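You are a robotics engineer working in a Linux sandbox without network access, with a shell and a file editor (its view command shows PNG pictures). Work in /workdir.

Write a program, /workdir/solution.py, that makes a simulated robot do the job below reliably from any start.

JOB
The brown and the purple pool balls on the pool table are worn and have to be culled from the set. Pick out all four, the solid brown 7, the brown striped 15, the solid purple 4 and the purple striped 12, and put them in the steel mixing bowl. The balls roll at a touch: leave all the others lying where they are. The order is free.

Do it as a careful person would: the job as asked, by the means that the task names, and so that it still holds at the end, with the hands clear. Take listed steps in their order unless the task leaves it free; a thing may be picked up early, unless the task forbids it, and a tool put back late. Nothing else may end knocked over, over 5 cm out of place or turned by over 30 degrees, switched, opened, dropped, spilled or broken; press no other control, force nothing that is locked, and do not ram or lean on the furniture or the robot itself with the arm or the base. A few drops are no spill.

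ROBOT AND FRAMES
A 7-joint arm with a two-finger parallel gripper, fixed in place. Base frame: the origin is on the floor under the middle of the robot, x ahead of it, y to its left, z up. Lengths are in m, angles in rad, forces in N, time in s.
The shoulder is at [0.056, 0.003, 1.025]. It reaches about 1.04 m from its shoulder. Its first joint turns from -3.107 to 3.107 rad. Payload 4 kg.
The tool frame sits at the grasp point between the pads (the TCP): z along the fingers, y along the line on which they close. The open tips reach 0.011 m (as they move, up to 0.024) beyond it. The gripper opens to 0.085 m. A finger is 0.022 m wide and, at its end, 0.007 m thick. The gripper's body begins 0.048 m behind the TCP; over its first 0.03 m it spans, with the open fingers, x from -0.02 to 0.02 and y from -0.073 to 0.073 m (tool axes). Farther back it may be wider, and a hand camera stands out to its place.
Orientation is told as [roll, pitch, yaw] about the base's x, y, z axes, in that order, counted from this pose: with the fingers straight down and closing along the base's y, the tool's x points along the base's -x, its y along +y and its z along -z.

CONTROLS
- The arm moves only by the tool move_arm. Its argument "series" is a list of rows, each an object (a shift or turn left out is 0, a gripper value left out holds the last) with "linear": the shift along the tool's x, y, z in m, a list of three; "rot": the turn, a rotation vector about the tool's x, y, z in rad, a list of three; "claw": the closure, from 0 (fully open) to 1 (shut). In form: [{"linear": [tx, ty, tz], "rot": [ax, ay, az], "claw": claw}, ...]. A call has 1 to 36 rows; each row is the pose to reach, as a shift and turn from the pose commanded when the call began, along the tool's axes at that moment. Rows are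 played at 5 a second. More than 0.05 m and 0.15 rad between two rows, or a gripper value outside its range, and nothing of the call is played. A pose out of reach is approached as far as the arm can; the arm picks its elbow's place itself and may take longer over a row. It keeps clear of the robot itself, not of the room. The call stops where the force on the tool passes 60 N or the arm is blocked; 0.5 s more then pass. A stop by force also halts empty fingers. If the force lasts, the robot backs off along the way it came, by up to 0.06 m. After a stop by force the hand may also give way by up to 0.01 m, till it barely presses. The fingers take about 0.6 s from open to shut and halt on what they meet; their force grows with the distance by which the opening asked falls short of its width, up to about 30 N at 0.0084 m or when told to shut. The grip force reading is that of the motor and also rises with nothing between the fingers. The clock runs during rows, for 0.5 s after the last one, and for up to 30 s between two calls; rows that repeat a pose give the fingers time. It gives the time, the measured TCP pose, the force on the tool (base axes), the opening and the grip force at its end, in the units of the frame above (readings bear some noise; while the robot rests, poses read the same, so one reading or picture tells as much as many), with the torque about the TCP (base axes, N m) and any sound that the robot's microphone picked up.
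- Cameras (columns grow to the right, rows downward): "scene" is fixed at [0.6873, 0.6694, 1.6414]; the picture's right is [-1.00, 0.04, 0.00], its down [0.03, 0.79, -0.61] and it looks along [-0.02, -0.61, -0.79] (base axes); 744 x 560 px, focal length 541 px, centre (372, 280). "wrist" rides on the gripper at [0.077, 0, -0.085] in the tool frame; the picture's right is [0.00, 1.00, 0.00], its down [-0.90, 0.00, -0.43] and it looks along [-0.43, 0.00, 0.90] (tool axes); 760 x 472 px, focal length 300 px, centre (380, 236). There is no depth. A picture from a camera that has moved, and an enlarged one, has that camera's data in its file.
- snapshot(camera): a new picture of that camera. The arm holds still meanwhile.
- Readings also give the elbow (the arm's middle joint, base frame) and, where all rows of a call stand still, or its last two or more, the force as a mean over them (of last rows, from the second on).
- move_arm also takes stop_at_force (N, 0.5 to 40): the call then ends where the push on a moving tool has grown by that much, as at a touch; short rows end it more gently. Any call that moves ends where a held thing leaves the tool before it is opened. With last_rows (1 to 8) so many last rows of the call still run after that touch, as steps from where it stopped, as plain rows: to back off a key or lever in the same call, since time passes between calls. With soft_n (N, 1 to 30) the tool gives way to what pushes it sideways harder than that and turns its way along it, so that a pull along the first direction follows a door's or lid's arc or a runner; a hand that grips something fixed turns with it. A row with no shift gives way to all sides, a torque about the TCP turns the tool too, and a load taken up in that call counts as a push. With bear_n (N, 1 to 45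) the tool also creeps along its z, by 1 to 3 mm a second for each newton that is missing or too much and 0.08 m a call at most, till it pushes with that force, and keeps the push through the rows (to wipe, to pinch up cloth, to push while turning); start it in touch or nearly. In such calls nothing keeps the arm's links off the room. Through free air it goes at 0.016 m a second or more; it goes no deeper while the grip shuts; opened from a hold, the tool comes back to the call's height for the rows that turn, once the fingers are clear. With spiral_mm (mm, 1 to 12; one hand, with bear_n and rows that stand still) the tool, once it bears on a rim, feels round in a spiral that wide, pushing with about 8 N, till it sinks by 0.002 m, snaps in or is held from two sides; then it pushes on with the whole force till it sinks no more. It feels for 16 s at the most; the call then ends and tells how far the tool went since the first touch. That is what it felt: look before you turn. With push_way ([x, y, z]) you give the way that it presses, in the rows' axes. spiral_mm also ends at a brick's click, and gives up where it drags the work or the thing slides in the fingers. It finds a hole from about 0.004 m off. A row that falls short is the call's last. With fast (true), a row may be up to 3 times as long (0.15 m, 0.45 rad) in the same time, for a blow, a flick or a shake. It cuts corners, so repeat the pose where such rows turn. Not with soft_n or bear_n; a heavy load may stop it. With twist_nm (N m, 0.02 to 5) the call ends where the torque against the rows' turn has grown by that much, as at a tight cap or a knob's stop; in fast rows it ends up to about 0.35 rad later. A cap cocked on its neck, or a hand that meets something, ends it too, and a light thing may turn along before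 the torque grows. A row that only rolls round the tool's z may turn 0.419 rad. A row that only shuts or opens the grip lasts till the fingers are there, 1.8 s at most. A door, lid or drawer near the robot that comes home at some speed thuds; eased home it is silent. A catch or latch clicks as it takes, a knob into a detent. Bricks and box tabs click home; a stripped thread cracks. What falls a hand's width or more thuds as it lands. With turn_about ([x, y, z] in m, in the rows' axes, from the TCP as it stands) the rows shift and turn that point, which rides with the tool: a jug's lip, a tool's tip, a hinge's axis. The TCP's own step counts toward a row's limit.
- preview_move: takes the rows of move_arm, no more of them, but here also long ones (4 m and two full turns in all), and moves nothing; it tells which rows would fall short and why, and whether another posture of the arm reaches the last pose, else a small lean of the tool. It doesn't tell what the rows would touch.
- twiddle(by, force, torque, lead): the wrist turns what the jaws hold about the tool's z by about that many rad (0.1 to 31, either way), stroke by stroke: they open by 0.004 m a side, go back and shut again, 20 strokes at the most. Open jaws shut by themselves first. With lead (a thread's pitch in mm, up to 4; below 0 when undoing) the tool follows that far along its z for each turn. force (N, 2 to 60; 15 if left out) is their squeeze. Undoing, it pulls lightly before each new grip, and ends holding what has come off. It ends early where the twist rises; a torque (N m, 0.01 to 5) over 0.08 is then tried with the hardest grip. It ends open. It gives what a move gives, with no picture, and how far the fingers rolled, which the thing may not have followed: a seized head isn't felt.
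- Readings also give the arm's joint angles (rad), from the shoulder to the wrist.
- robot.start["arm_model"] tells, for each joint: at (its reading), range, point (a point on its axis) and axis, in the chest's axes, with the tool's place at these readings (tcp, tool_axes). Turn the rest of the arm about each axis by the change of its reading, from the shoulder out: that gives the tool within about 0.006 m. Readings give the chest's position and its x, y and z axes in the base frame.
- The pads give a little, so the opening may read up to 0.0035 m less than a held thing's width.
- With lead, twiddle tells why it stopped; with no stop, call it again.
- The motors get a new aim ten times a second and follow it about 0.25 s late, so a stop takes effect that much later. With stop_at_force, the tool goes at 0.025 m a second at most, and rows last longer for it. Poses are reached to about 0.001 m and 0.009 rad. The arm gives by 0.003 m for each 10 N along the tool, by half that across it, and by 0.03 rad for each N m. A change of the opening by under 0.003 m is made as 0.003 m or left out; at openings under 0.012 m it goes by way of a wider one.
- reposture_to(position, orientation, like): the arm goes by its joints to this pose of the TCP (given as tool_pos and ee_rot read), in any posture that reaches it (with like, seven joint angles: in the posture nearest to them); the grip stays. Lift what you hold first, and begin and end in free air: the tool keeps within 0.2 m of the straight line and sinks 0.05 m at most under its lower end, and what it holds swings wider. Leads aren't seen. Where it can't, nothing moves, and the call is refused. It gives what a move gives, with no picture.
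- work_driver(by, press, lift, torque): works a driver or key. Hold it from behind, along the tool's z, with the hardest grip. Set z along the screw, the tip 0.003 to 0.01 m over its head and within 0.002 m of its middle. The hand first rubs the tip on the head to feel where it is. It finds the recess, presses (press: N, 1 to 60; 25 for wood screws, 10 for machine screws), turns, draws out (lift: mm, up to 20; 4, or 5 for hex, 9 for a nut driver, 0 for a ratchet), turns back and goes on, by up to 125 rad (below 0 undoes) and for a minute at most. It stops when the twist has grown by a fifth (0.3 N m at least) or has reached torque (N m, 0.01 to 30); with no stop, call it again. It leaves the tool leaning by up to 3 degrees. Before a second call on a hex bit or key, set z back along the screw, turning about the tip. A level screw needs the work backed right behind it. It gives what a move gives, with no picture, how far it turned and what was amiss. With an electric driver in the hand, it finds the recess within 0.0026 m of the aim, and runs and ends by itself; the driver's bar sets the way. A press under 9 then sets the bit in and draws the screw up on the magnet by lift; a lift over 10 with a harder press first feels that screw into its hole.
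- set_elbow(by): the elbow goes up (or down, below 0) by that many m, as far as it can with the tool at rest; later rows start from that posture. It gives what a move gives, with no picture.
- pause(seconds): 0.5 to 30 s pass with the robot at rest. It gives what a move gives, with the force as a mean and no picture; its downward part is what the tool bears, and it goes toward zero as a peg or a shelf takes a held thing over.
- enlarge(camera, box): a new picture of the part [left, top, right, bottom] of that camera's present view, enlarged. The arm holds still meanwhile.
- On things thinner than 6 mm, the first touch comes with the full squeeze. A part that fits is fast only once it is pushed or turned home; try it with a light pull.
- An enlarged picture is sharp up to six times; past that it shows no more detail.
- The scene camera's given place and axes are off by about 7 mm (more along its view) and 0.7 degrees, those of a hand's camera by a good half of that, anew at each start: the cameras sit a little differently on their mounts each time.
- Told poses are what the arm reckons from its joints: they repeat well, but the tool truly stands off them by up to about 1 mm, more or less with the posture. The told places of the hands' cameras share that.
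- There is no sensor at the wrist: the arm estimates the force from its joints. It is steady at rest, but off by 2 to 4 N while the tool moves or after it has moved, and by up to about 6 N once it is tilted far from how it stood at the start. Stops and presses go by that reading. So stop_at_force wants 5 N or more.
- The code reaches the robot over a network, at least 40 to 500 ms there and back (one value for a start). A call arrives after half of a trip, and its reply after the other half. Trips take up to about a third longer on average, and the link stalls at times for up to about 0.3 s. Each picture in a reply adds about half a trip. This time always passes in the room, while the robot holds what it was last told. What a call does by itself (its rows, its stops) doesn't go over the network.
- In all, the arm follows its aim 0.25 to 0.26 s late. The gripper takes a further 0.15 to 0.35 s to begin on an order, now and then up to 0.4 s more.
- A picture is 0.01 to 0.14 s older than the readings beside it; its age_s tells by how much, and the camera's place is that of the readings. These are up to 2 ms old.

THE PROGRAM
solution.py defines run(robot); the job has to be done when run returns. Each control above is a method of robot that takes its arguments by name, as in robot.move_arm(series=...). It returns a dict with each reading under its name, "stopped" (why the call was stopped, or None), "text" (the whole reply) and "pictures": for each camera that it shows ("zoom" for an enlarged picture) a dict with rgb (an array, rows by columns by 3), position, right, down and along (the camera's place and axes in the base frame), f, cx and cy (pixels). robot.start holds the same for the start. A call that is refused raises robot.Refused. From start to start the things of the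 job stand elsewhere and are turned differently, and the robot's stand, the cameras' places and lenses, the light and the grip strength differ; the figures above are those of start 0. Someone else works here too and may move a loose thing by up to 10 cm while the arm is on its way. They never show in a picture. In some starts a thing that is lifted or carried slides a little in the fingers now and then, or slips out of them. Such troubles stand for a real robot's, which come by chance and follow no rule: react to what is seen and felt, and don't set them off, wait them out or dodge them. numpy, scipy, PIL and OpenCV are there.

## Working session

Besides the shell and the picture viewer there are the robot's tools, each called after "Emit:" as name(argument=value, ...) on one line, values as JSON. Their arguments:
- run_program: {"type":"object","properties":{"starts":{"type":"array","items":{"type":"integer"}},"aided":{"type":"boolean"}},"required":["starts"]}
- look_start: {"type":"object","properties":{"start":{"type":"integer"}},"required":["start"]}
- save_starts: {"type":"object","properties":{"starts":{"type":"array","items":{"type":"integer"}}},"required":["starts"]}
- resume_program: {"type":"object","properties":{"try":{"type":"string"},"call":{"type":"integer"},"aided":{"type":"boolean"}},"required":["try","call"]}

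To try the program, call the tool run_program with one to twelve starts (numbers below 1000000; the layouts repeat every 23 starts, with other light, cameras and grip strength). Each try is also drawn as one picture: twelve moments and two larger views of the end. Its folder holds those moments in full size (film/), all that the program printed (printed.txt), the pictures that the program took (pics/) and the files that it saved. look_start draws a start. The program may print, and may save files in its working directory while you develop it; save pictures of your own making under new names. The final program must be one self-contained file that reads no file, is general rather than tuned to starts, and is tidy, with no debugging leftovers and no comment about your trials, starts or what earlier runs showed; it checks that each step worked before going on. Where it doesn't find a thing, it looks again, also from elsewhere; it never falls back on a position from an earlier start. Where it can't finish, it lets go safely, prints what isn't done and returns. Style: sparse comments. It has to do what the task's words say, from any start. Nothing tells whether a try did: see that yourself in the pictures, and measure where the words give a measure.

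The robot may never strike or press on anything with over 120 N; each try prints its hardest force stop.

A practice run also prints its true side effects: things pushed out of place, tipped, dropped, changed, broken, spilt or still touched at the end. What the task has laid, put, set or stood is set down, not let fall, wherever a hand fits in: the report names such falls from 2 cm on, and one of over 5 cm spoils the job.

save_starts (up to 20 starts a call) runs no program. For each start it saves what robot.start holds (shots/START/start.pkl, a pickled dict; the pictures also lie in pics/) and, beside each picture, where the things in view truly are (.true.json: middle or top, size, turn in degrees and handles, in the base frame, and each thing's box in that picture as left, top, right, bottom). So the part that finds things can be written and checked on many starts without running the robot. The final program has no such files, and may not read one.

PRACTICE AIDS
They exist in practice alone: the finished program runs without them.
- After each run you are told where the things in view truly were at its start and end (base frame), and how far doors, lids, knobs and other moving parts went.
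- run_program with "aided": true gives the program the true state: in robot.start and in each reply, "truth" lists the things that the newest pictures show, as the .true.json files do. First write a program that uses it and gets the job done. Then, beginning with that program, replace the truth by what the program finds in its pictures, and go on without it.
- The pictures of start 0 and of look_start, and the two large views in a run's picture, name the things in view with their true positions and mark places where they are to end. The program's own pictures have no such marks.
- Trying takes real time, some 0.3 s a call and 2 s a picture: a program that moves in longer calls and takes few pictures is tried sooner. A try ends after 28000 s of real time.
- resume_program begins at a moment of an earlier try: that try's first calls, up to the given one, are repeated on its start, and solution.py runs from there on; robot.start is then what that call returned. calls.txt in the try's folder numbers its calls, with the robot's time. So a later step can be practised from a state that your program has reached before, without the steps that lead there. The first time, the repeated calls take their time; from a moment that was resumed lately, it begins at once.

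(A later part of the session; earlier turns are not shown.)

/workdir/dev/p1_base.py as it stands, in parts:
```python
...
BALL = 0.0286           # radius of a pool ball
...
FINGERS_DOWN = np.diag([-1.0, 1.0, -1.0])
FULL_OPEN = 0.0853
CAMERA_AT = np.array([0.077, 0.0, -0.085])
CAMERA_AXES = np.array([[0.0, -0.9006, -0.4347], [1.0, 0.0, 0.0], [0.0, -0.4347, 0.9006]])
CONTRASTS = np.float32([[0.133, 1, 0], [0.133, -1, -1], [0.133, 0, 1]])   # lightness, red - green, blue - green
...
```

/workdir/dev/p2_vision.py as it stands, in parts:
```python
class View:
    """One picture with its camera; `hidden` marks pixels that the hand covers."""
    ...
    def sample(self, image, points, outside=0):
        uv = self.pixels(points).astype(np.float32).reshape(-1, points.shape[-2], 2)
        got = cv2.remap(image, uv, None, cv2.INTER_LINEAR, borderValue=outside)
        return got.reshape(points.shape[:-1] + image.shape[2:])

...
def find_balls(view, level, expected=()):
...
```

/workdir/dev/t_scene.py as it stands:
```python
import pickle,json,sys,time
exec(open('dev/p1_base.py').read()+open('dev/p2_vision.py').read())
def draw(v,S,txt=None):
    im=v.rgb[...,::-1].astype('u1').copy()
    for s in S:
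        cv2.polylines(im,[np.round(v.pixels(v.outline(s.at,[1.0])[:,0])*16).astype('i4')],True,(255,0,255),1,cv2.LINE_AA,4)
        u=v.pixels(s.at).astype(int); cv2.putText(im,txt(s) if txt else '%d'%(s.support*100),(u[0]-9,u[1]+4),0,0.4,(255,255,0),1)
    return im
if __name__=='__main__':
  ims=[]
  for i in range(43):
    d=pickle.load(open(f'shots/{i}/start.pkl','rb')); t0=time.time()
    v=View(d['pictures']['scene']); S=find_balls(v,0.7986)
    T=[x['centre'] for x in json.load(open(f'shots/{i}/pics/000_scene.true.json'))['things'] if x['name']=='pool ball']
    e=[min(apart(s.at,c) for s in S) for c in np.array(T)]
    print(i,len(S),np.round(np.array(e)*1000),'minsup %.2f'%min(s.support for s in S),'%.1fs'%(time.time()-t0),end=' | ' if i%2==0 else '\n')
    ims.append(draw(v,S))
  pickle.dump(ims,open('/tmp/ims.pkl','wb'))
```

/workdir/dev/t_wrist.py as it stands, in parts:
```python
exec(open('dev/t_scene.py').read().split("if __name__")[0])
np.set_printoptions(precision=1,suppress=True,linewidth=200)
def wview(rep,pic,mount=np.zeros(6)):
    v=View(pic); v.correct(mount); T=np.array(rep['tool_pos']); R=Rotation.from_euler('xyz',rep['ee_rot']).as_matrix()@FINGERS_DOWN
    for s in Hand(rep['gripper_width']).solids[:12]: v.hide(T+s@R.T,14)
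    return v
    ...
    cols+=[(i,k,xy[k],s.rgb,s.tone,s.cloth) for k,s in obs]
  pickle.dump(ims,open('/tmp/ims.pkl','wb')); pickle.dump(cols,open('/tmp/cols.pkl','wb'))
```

View /tmp/m0.png

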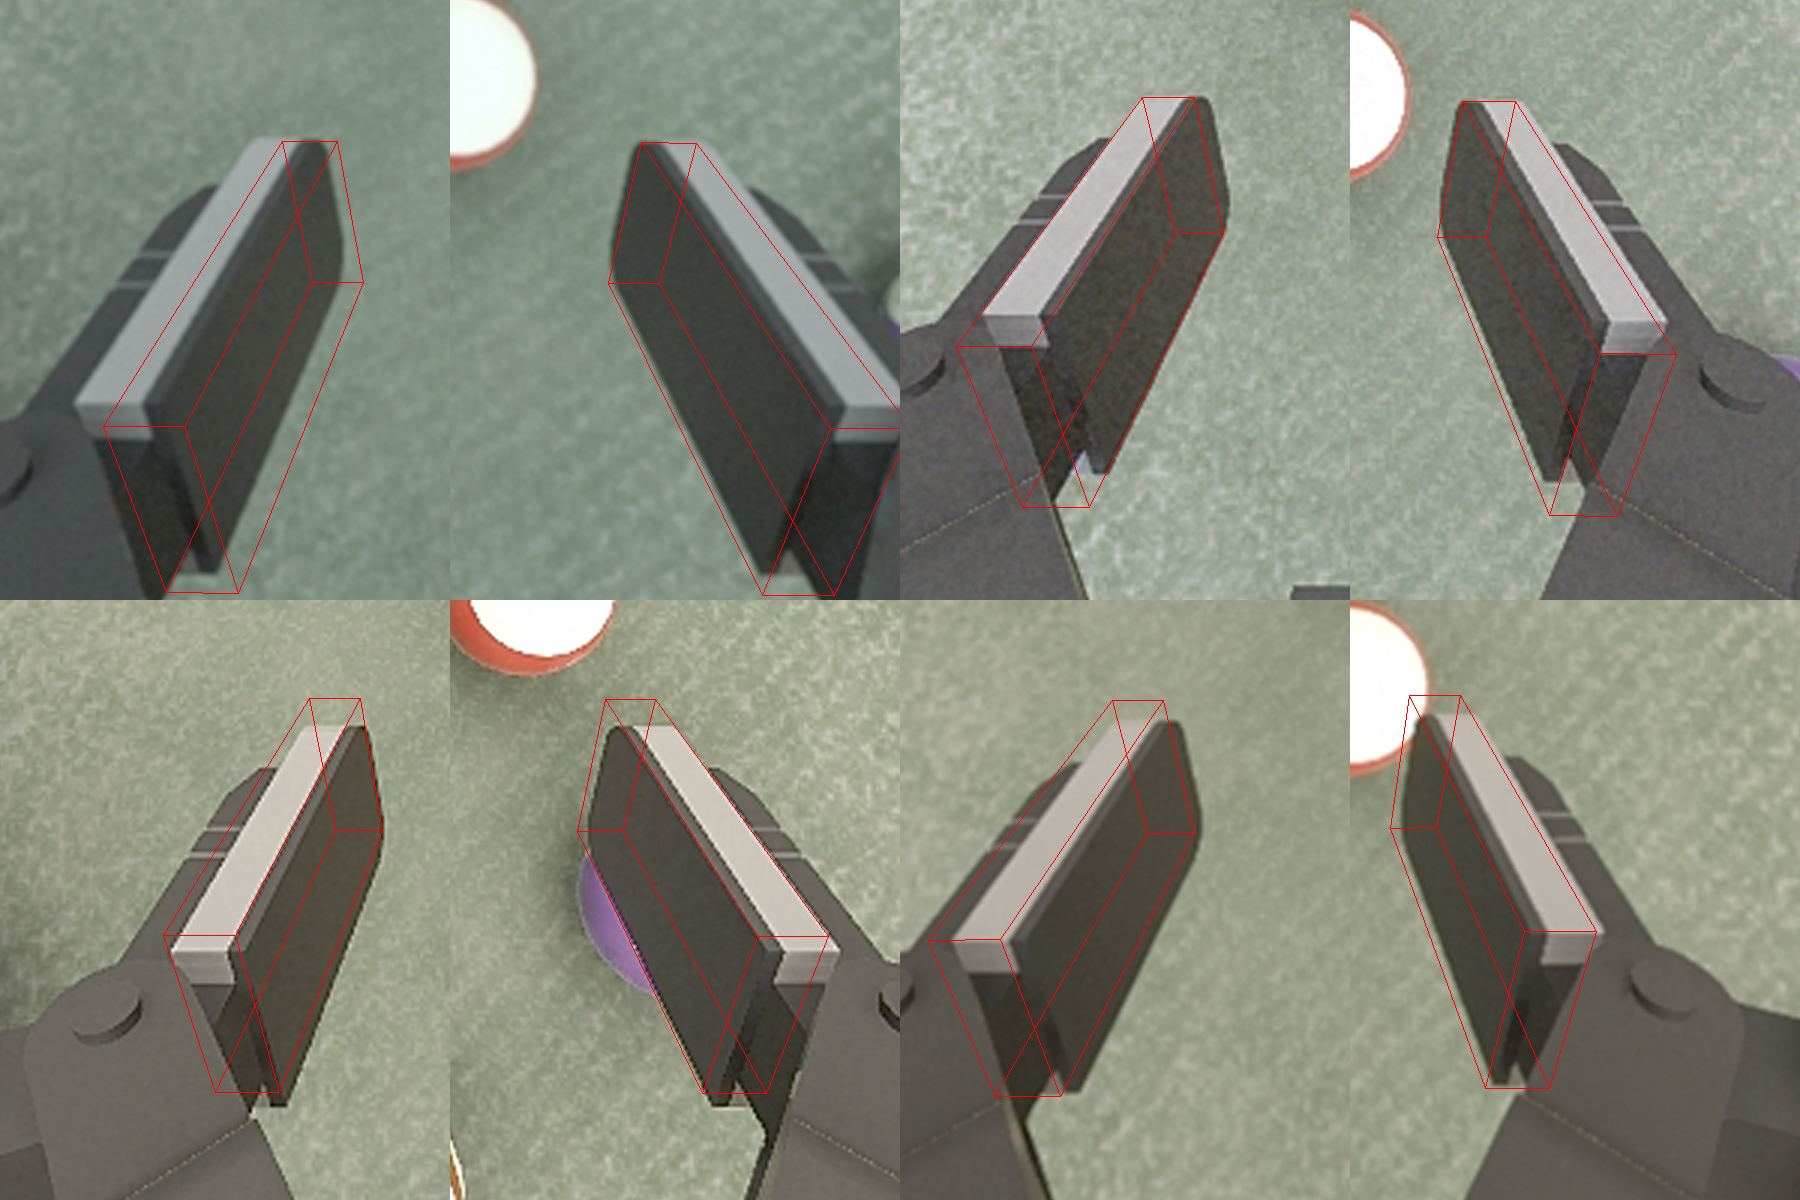

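```bash
cd /workdir; cat > /tmp/a.py <<'EOF'
exec(open('dev/t_wrist.py').read().split("if __name__=='__main__':\n  ims=[];cols")[0])
def rel(rep,p):
    v=View(p); T=np.array(rep['tool_pos']); R=Rotation.from_euler('xyz',rep['ee_rot']).as_matrix()@FINGERS_DOWN
    return np.r_[R.T@(v.told_at-T)-CAMERA_AT,Rotation.from_matrix(CAMERA_AXES.T@R.T@v.told_axes).as_rotvec()]*1000
for i in (3,4,15,17):
    st,log=pickle.load(open(f'runs/006_start{i}/log.pkl','rb'))
    print(i,rel(st,st['pictures']['wrist']))
    print(np.array([rel(rep,r['pictures']['wrist']) for t,rep,r in log]).T)
print(np.mean([rel(d,d['pictures']['wrist']) for d in [pickle.load(open(f'shots/{i}/start.pkl','rb')) for i in range(43)]],0))
EOF
python3 /tmp/a.py
```

```text
3 [-1.1  0.2  1.   3.5  0.9 -0.3]
[[-0.2 -0.9  1.4  0.7 -0.1 -0.7 -0.3  0.4]
 [-0.2 -0.3 -1.2  0.3 -0.5 -0.9 -0.5 -0.1]
 [ 1.7  1.6  0.2  1.3  1.6  1.2  2.3  1.4]
 [ 6.2  3.1  8.5  6.2  6.1  4.9  5.9  5.7]
 [-2.1 -0.6 -2.3 -1.4 -1.5  0.1 -0.3 -2.2]
 [-0.8  0.1 -0.2  0.5 -0.2  1.8  0.8 -1.9]]
4 [-1.3 -0.1  1.4  5.   0.5 -0.7]
[[ 0.3 -0.5  0.4 -0.  -0.1 -0.8  0.3  1. ]
 [ 0.4 -0.9 -0.2  0.9  0.4 -1.   0.3  1. ]
 [ 1.9  1.9  2.3  1.7  2.2  1.7  2.2  2.4]
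 [ 3.7  4.9  3.4  5.   2.5  4.9  5.1  3.6]
 [-0.8  0.4  0.2 -0.   0.9  0.5 -0.8  0.4]
 [-0.5 -1.1  0.1  0.7 -1.3 -0.9  0.4 -0.5]]
15 [ 0.2  0.8  0.9  4.   1.  -0.4]
[[-1.1 -0.6 -1.3 -0.1 -0.8 -1.4 -0.4 -1.1]
 [-0.3  1.1 -0.1 -0.7 -0.5 -0.2 -0.9 -0.2]
 [ 0.6  0.7  0.5  0.2  0.6  0.2  0.1  1.1]
 [ 5.   3.3  6.   7.1  5.6  6.6  6.   5.6]
 [ 0.1 -0.5 -1.7  0.1 -1.2 -0.9 -0.4 -0.2]
 [-1.6 -1.2 -2.5  0.2 -2.1 -0.3 -1.6 -2. ]]
17 [ 0.8 -0.6  1.5  6.5  1.1 -0.3]
[[-1.6  0.4 -1.5 -1.2 -1.7 -1.3 -1.6 -1.6]
 [ 0.7  1.3  0.6 -1.1 -0.   1.  -0.7  0.5]
 [ 0.3  0.8  1.2  0.8  0.4 -0.   0.1  1. ]
 [ 3.9  3.7  2.7  6.1  2.6  4.7  5.3  4.6]
 [-2.7 -0.4 -1.6 -0.6 -1.  -1.2 -1.3 -1.1]
 [-1.8 -0.5 -0.8 -0.7 -1.2 -0.2  0.3 -1.2]]
[ 0.  -0.1  1.4  4.8  0.3 -0.2]
```

```bash
cd /workdir; python3 - <<'EOF'
s=open('dev/p1_base.py').read()
s=s.replace("CAMERA_AT = np.array([0.077, 0.0, -0.085])","CAMERA_AT = np.array([0.077, 0.0, -0.0836])").replace("[[0.0, -0.9006, -0.4347], [1.0, 0.0, 0.0], [0.0, -0.4347, 0.9006]]","[[0.0, -0.9026, -0.4305], [1.0, 0.0, 0.0], [0.0, -0.4305, 0.9026]]")
open('dev/p1_base.py','w').write(s)
EOF
cat > dev/t_finger.py <<'EOF'
exec(open('dev/t_wrist.py').read().split("if __name__=='__main__':\n  ims=[];cols")[0])
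M={3:[-3.3,-1.2,9.4,4.7,1.,-1.4],4:[3.9,1.6,2.,-2.6,-9.1,-3.2],8:[0.6,-2.8,5.6,2.7,-0.4,1.7],13:[-0.2,-1.4,-3.8,-2.4,0,3.5],15:[-3,-2.1,1.8,-2.5,-7.2,-4.5],17:[-5.1,-0.7,-1.9,1.7,3.4,-0.9],28:[7.2,-1.,-1.3,-3.6,1.8,6.4],36:[1.7,3.8,9.6,-3.5,-1.1,-1.9]}
rows=[]
for i,m in M.items():
    st,log=pickle.load(open(f'runs/006_start{i}/log.pkl','rb')); t,rep,r=log[2]
    v=wview(rep,r['pictures']['wrist'],np.array(m)/1000)
    R=v.told_axes@CAMERA_AXES.T; T=v.told_at-R@CAMERA_AT
    # rectify on the plane x=+11 (top of the pads)
    k=8; Y,Z=np.meshgrid(np.arange(-56,56,1/k),np.arange(16,-34,-1/k))
    im=v.sample(v.rgb,T+np.stack([0*Y+11,Y,Z],-1)/1000@R.T)[...,::-1]; im=(255*(im/255)**0.6).astype('u1')
    for y in (-49.15,-42.65,42.65,49.15): cv2.line(im,(round((y+56)*k),0),(round((y+56)*k),999),(0,0,255),1)
    for z in (11,-26.5): cv2.line(im,(0,round((16-z)*k)),(999,round((16-z)*k)),(0,0,255),1)
    im=np.hstack([im[:,:26*k],im[:,-26*k:]]); cv2.putText(im,str(i),(190,20),0,0.7,(255,0,0),2)
    rows.append(im)
cv2.imwrite('/tmp/m0.png',np.vstack([np.hstack(rows[:4]),np.hstack(rows[4:])]))
EOF
python3 dev/t_finger.py
```

```text
(no output)
```

View /tmp/m0.png

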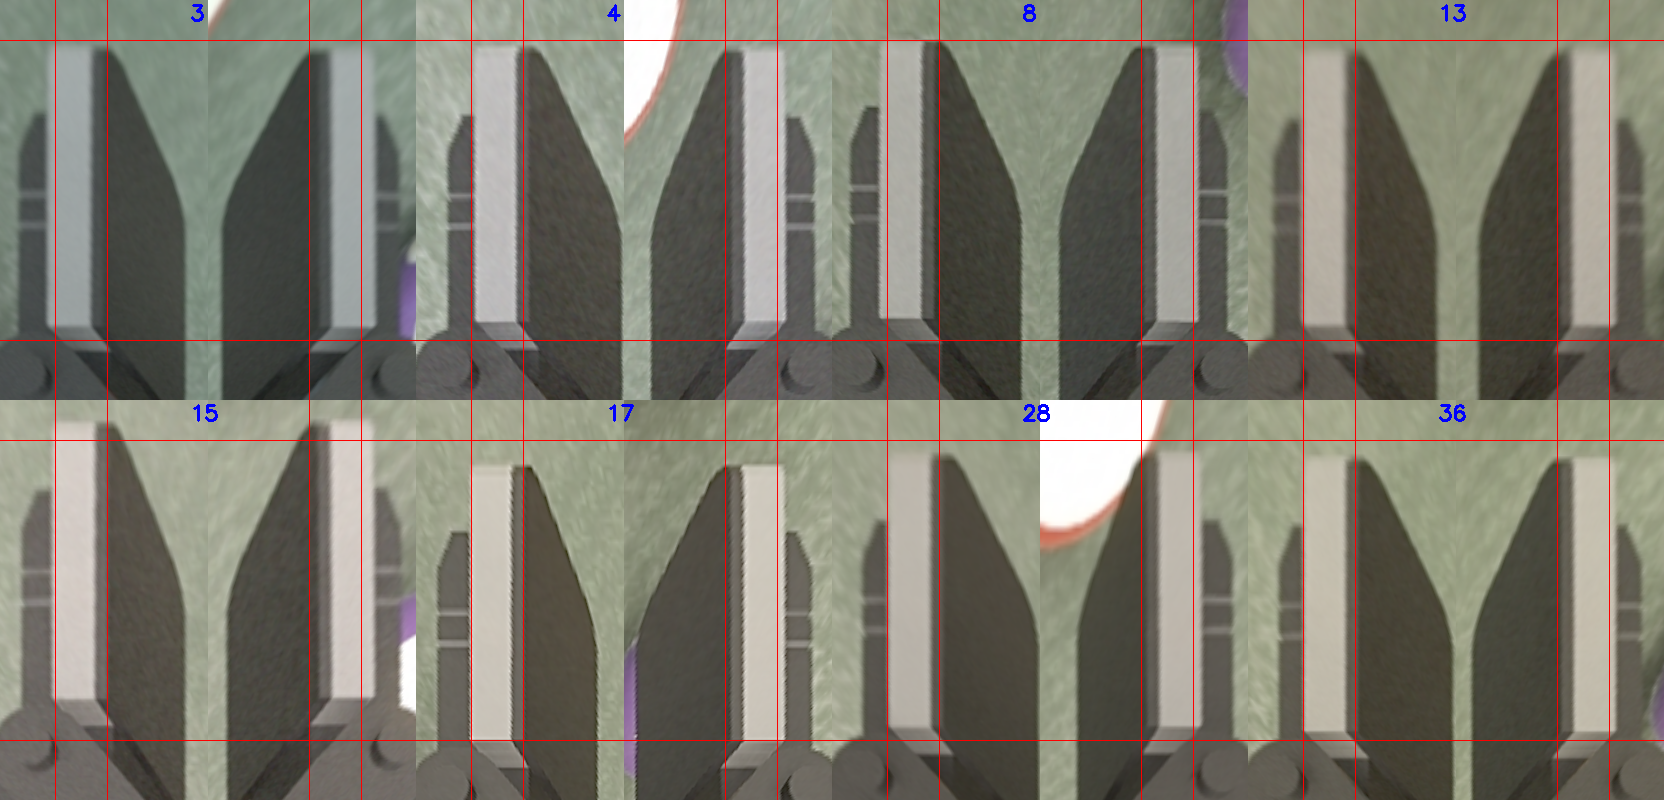

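```bash
cd /workdir; cat > dev/t_finger.py <<'EOF'
exec(open('dev/t_wrist.py').read().split("if __name__=='__main__':\n  ims=[];cols")[0])
M={3:[-3.3,-1.2,9.4,4.7,1.,-1.4],4:[3.9,1.6,2.,-2.6,-9.1,-3.2],8:[0.6,-2.8,5.6,2.7,-0.4,1.7],13:[-0.2,-1.4,-3.8,-2.4,0,3.5],15:[-3,-2.1,1.8,-2.5,-7.2,-4.5],17:[-5.1,-0.7,-1.9,1.7,3.4,-0.9],28:[7.2,-1.,-1.3,-3.6,1.8,6.4],36:[1.7,3.8,9.6,-3.5,-1.1,-1.9]}
LV={3:.7992,4:.7978,8:.7984,13:.7982,15:.7961,17:.7982,28:.7982,36:.7982}
EDGES=[((-11,42.65,-18),(-11,42.65,3),(0,-1,0)),((-5,42.65,11),(6,42.65,11),(0,-1,0)),((11,44.0,-20),(11,44.0,4),(0,1,0)),((11,49.2,-22),(11,49.2,-2),(0,-1,0)),((11,45,-26.5),(11,48.5,-26.5),(0,0,1))]
def fit(v,grey,edges):
    R=v.told_axes@CAMERA_AXES.T; T=v.told_at-R@CAMERA_AT
    P=np.array([np.linspace(a,b,12)*[1,s,1] for a,b,n in edges for s in (1,-1)]).reshape(-1,3)/1000
    N=np.array([[np.multiply(n,[1,s,1])]*12 for a,b,n in edges for s in (1,-1)]).reshape(-1,3)*0.0004
    t=np.zeros(3)
    for span in (0.007,0.0008):
        G=t+np.mgrid[-1:1:21j,-1:1:21j,-1:1:21j].reshape(3,-1).T*span
        d=v.sample(grey,T+(G[:,None]+P+N)@R.T)-v.sample(grey,T+(G[:,None]+P-N)@R.T)
        sc=d.mean(1); t=G[sc.argmax()]
    offs=np.linspace(-8,8,161)
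    d=v.sample(grey,T+(t+P+(offs[:,None,None]+1)*N)@R.T)-v.sample(grey,T+(t+P+(offs[:,None,None]-1)*N)@R.T)
    return t,sc.max(),offs[d.reshape(161,-1,12).mean(-1).argmax(0)]*0.4
for i,m in M.items():
    st,log=pickle.load(open(f'runs/006_start{i}/log.pkl','rb'))
    V=[wview(rep,r['pictures']['wrist'],np.array(m)/1000) for t,rep,r in log[:6]]
    grey=np.median([x.smooth.mean(-1) for x in V],0)
    t,sc,o=fit(V[2],grey,EDGES); 
    np.set_printoptions(precision=2)
    print(i,t*1000,round(sc,1),o)
    out=[]
    for t_,rep,r in log[:7]:
        v=wview(rep,r['pictures']['wrist'],np.array(m)/1000); S=[s for s in find_balls(v,LV[i]) if s.support*s.visible>0.6]
        out.append((np.median([s.pixel for s in S])*1000,np.median([BALL-s.radius for s in S])*1000))
    print('    px,inset mm',np.array(out).round(2).tolist())
EOF
python3 dev/t_finger.py
```

```text
3 [1.56 0.24 0.46] 54.4 [-0.04 -0.04 -0.12  0.   -0.04 -0.08 -0.04  0.    0.08  0.  ]
    px,inset mm [[2.0, 0.64], [1.21, 0.55], [1.06, 0.35], [1.2, 0.38], [1.11, 0.51], [0.87, 0.52], [0.59, 0.16]]
4 [0.32 0.7  2.02] 75.9 [ 0.04  0.    0.04  0.04  0.08  0.    0.    0.04  0.04 -0.08]
    px,inset mm [[2.02, 0.64], [1.27, 0.61], [1.06, 0.39], [1.21, 0.42], [1.1, 0.58], [0.97, 0.37], [0.76, 0.28]]
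8 [ 1.02 -0.16  1.78] 60.1 [ 0.08  0.   -0.12  0.16  0.04  0.    0.04  0.   -0.28  0.16]
    px,inset mm [[2.04, 0.72], [1.31, 0.54], [1.12, 0.35], [1.26, 0.42], [1.23, 0.52], [0.95, 0.52], [0.7, 0.36]]
13 [0.46 0.24 1.4 ] 53.5 [-0.12  0.   -0.08 -0.04 -0.04 -0.12 -0.12 -0.04  0.04  0.  ]
    px,inset mm [[2.06, 0.69], [1.22, 0.57], [1.15, 0.39], [1.3, 0.57], [1.21, 0.38], [1.03, 0.59], [0.81, 0.32]]
15 [1.24 0.54 4.12] 74.1 [ 0.    0.    0.08 -0.08 -0.08  0.04  0.04  0.    0.04 -0.16]
    px,inset mm [[2.09, 0.7], [1.32, 0.41], [1.1, 0.35], [1.33, 0.38], [1.21, 0.44], [0.92, 0.56], [0.75, 0.31]]
17 [ 0.7   0.32 -0.62] 80.5 [ 0.04  0.04  0.    0.    0.12  0.12  0.08  0.04 -0.08  0.  ]
    px,inset mm [[2.03, 0.77], [1.29, 0.58], [1.1, 0.45], [1.25, 0.49], [1.2, 0.47], [1.01, 0.56], [0.8, 0.37]]
28 [0.54 0.62 1.18] 62.0 [ 0.08 -0.04  0.04 -0.04 -0.08 -0.04  0.04  0.    0.   -0.12]
    px,inset mm [[2.0, 0.69], [1.24, 0.5], [1.07, 0.45], [1.23, 0.39], [1.11, 0.48], [0.94, 0.48], [0.77, 0.22]]
36 [0.38 0.38 0.78] 67.6 [ 0.    0.04 -0.04  0.    0.04 -0.04  0.04  0.04  0.    0.  ]
    px,inset mm [[2.02, 0.76], [1.32, 0.54], [1.12, 0.42], [1.25, 0.49], [1.2, 0.46], [0.93, 0.5], [0.77, 0.38]]
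```

```bash
cd /workdir; cat > dev/t_col.py <<'EOF'
exec(open('dev/t_scene.py').read().split("if __name__")[0])
cols=pickle.load(open('/tmp/cols.pkl','rb'))
for i in range(43):
    d=pickle.load(open(f'shots/{i}/start.pkl','rb')); v=View(d['pictures']['scene'])
    cols+=[(100+i,0,s.at,s.rgb,s.tone,s.cloth) for s in find_balls(v,0.7986) if s.support>0.62]
im=np.full((800,1600,3),255,'u1'); C=[]
for i,k,xy,rgb,tone,cloth in cols:
    sat=np.hypot(tone[:,1]-0.5*cloth[1],tone[:,2]-0.5*cloth[2]-0.08)
    keep=(sat>0.3)&(rgb.min(1)<190)
    if keep.mean()<0.12: continue
    t=np.median(tone[keep],0)-cloth; c=np.median(rgb[keep],0)[::-1].tolist(); C.append(cloth)
    r=2+int(3*keep.mean())
    cv2.circle(im,(int(350+t[1]*250),int(420-t[2]*250)),r,c,-1 if i<100 else 1)
    if t[1]>0.1 and t[2]<0.4: cv2.circle(im,(int(800+t[1]*450),int(450-t[0]*900)),r,c,-1 if i<100 else 1)
for a in np.arange(-1.5,2,0.5):
    cv2.line(im,(int(350+a*250),0),(int(350+a*250),800),(200,)*3); cv2.line(im,(0,int(420-a*250)),(790,int(420-a*250)),(200,)*3); cv2.putText(im,str(a),(int(350+a*250),790),0,.4,0); cv2.putText(im,str(a),(0,int(420-a*250)),0,.4,0)
for a in np.arange(-0.4,0.5,0.1): cv2.line(im,(810,int(450-a*900)),(1600,int(450-a*900)),(200,)*3); cv2.putText(im,'%.1f'%a,(810,int(450-a*900)),0,.4,0)
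for a in np.arange(0.5,2,0.5): cv2.line(im,(int(800+a*450),0),(int(800+a*450),800),(200,)*3)
cv2.imwrite('/tmp/m0.png',im); print(np.min(C,0),np.max(C,0))
EOF
python3 dev/t_col.py
```

```text
[ 1.8059185  -0.1545616  -0.27322093] [ 2.0357113   0.02247626 -0.07894801]
```

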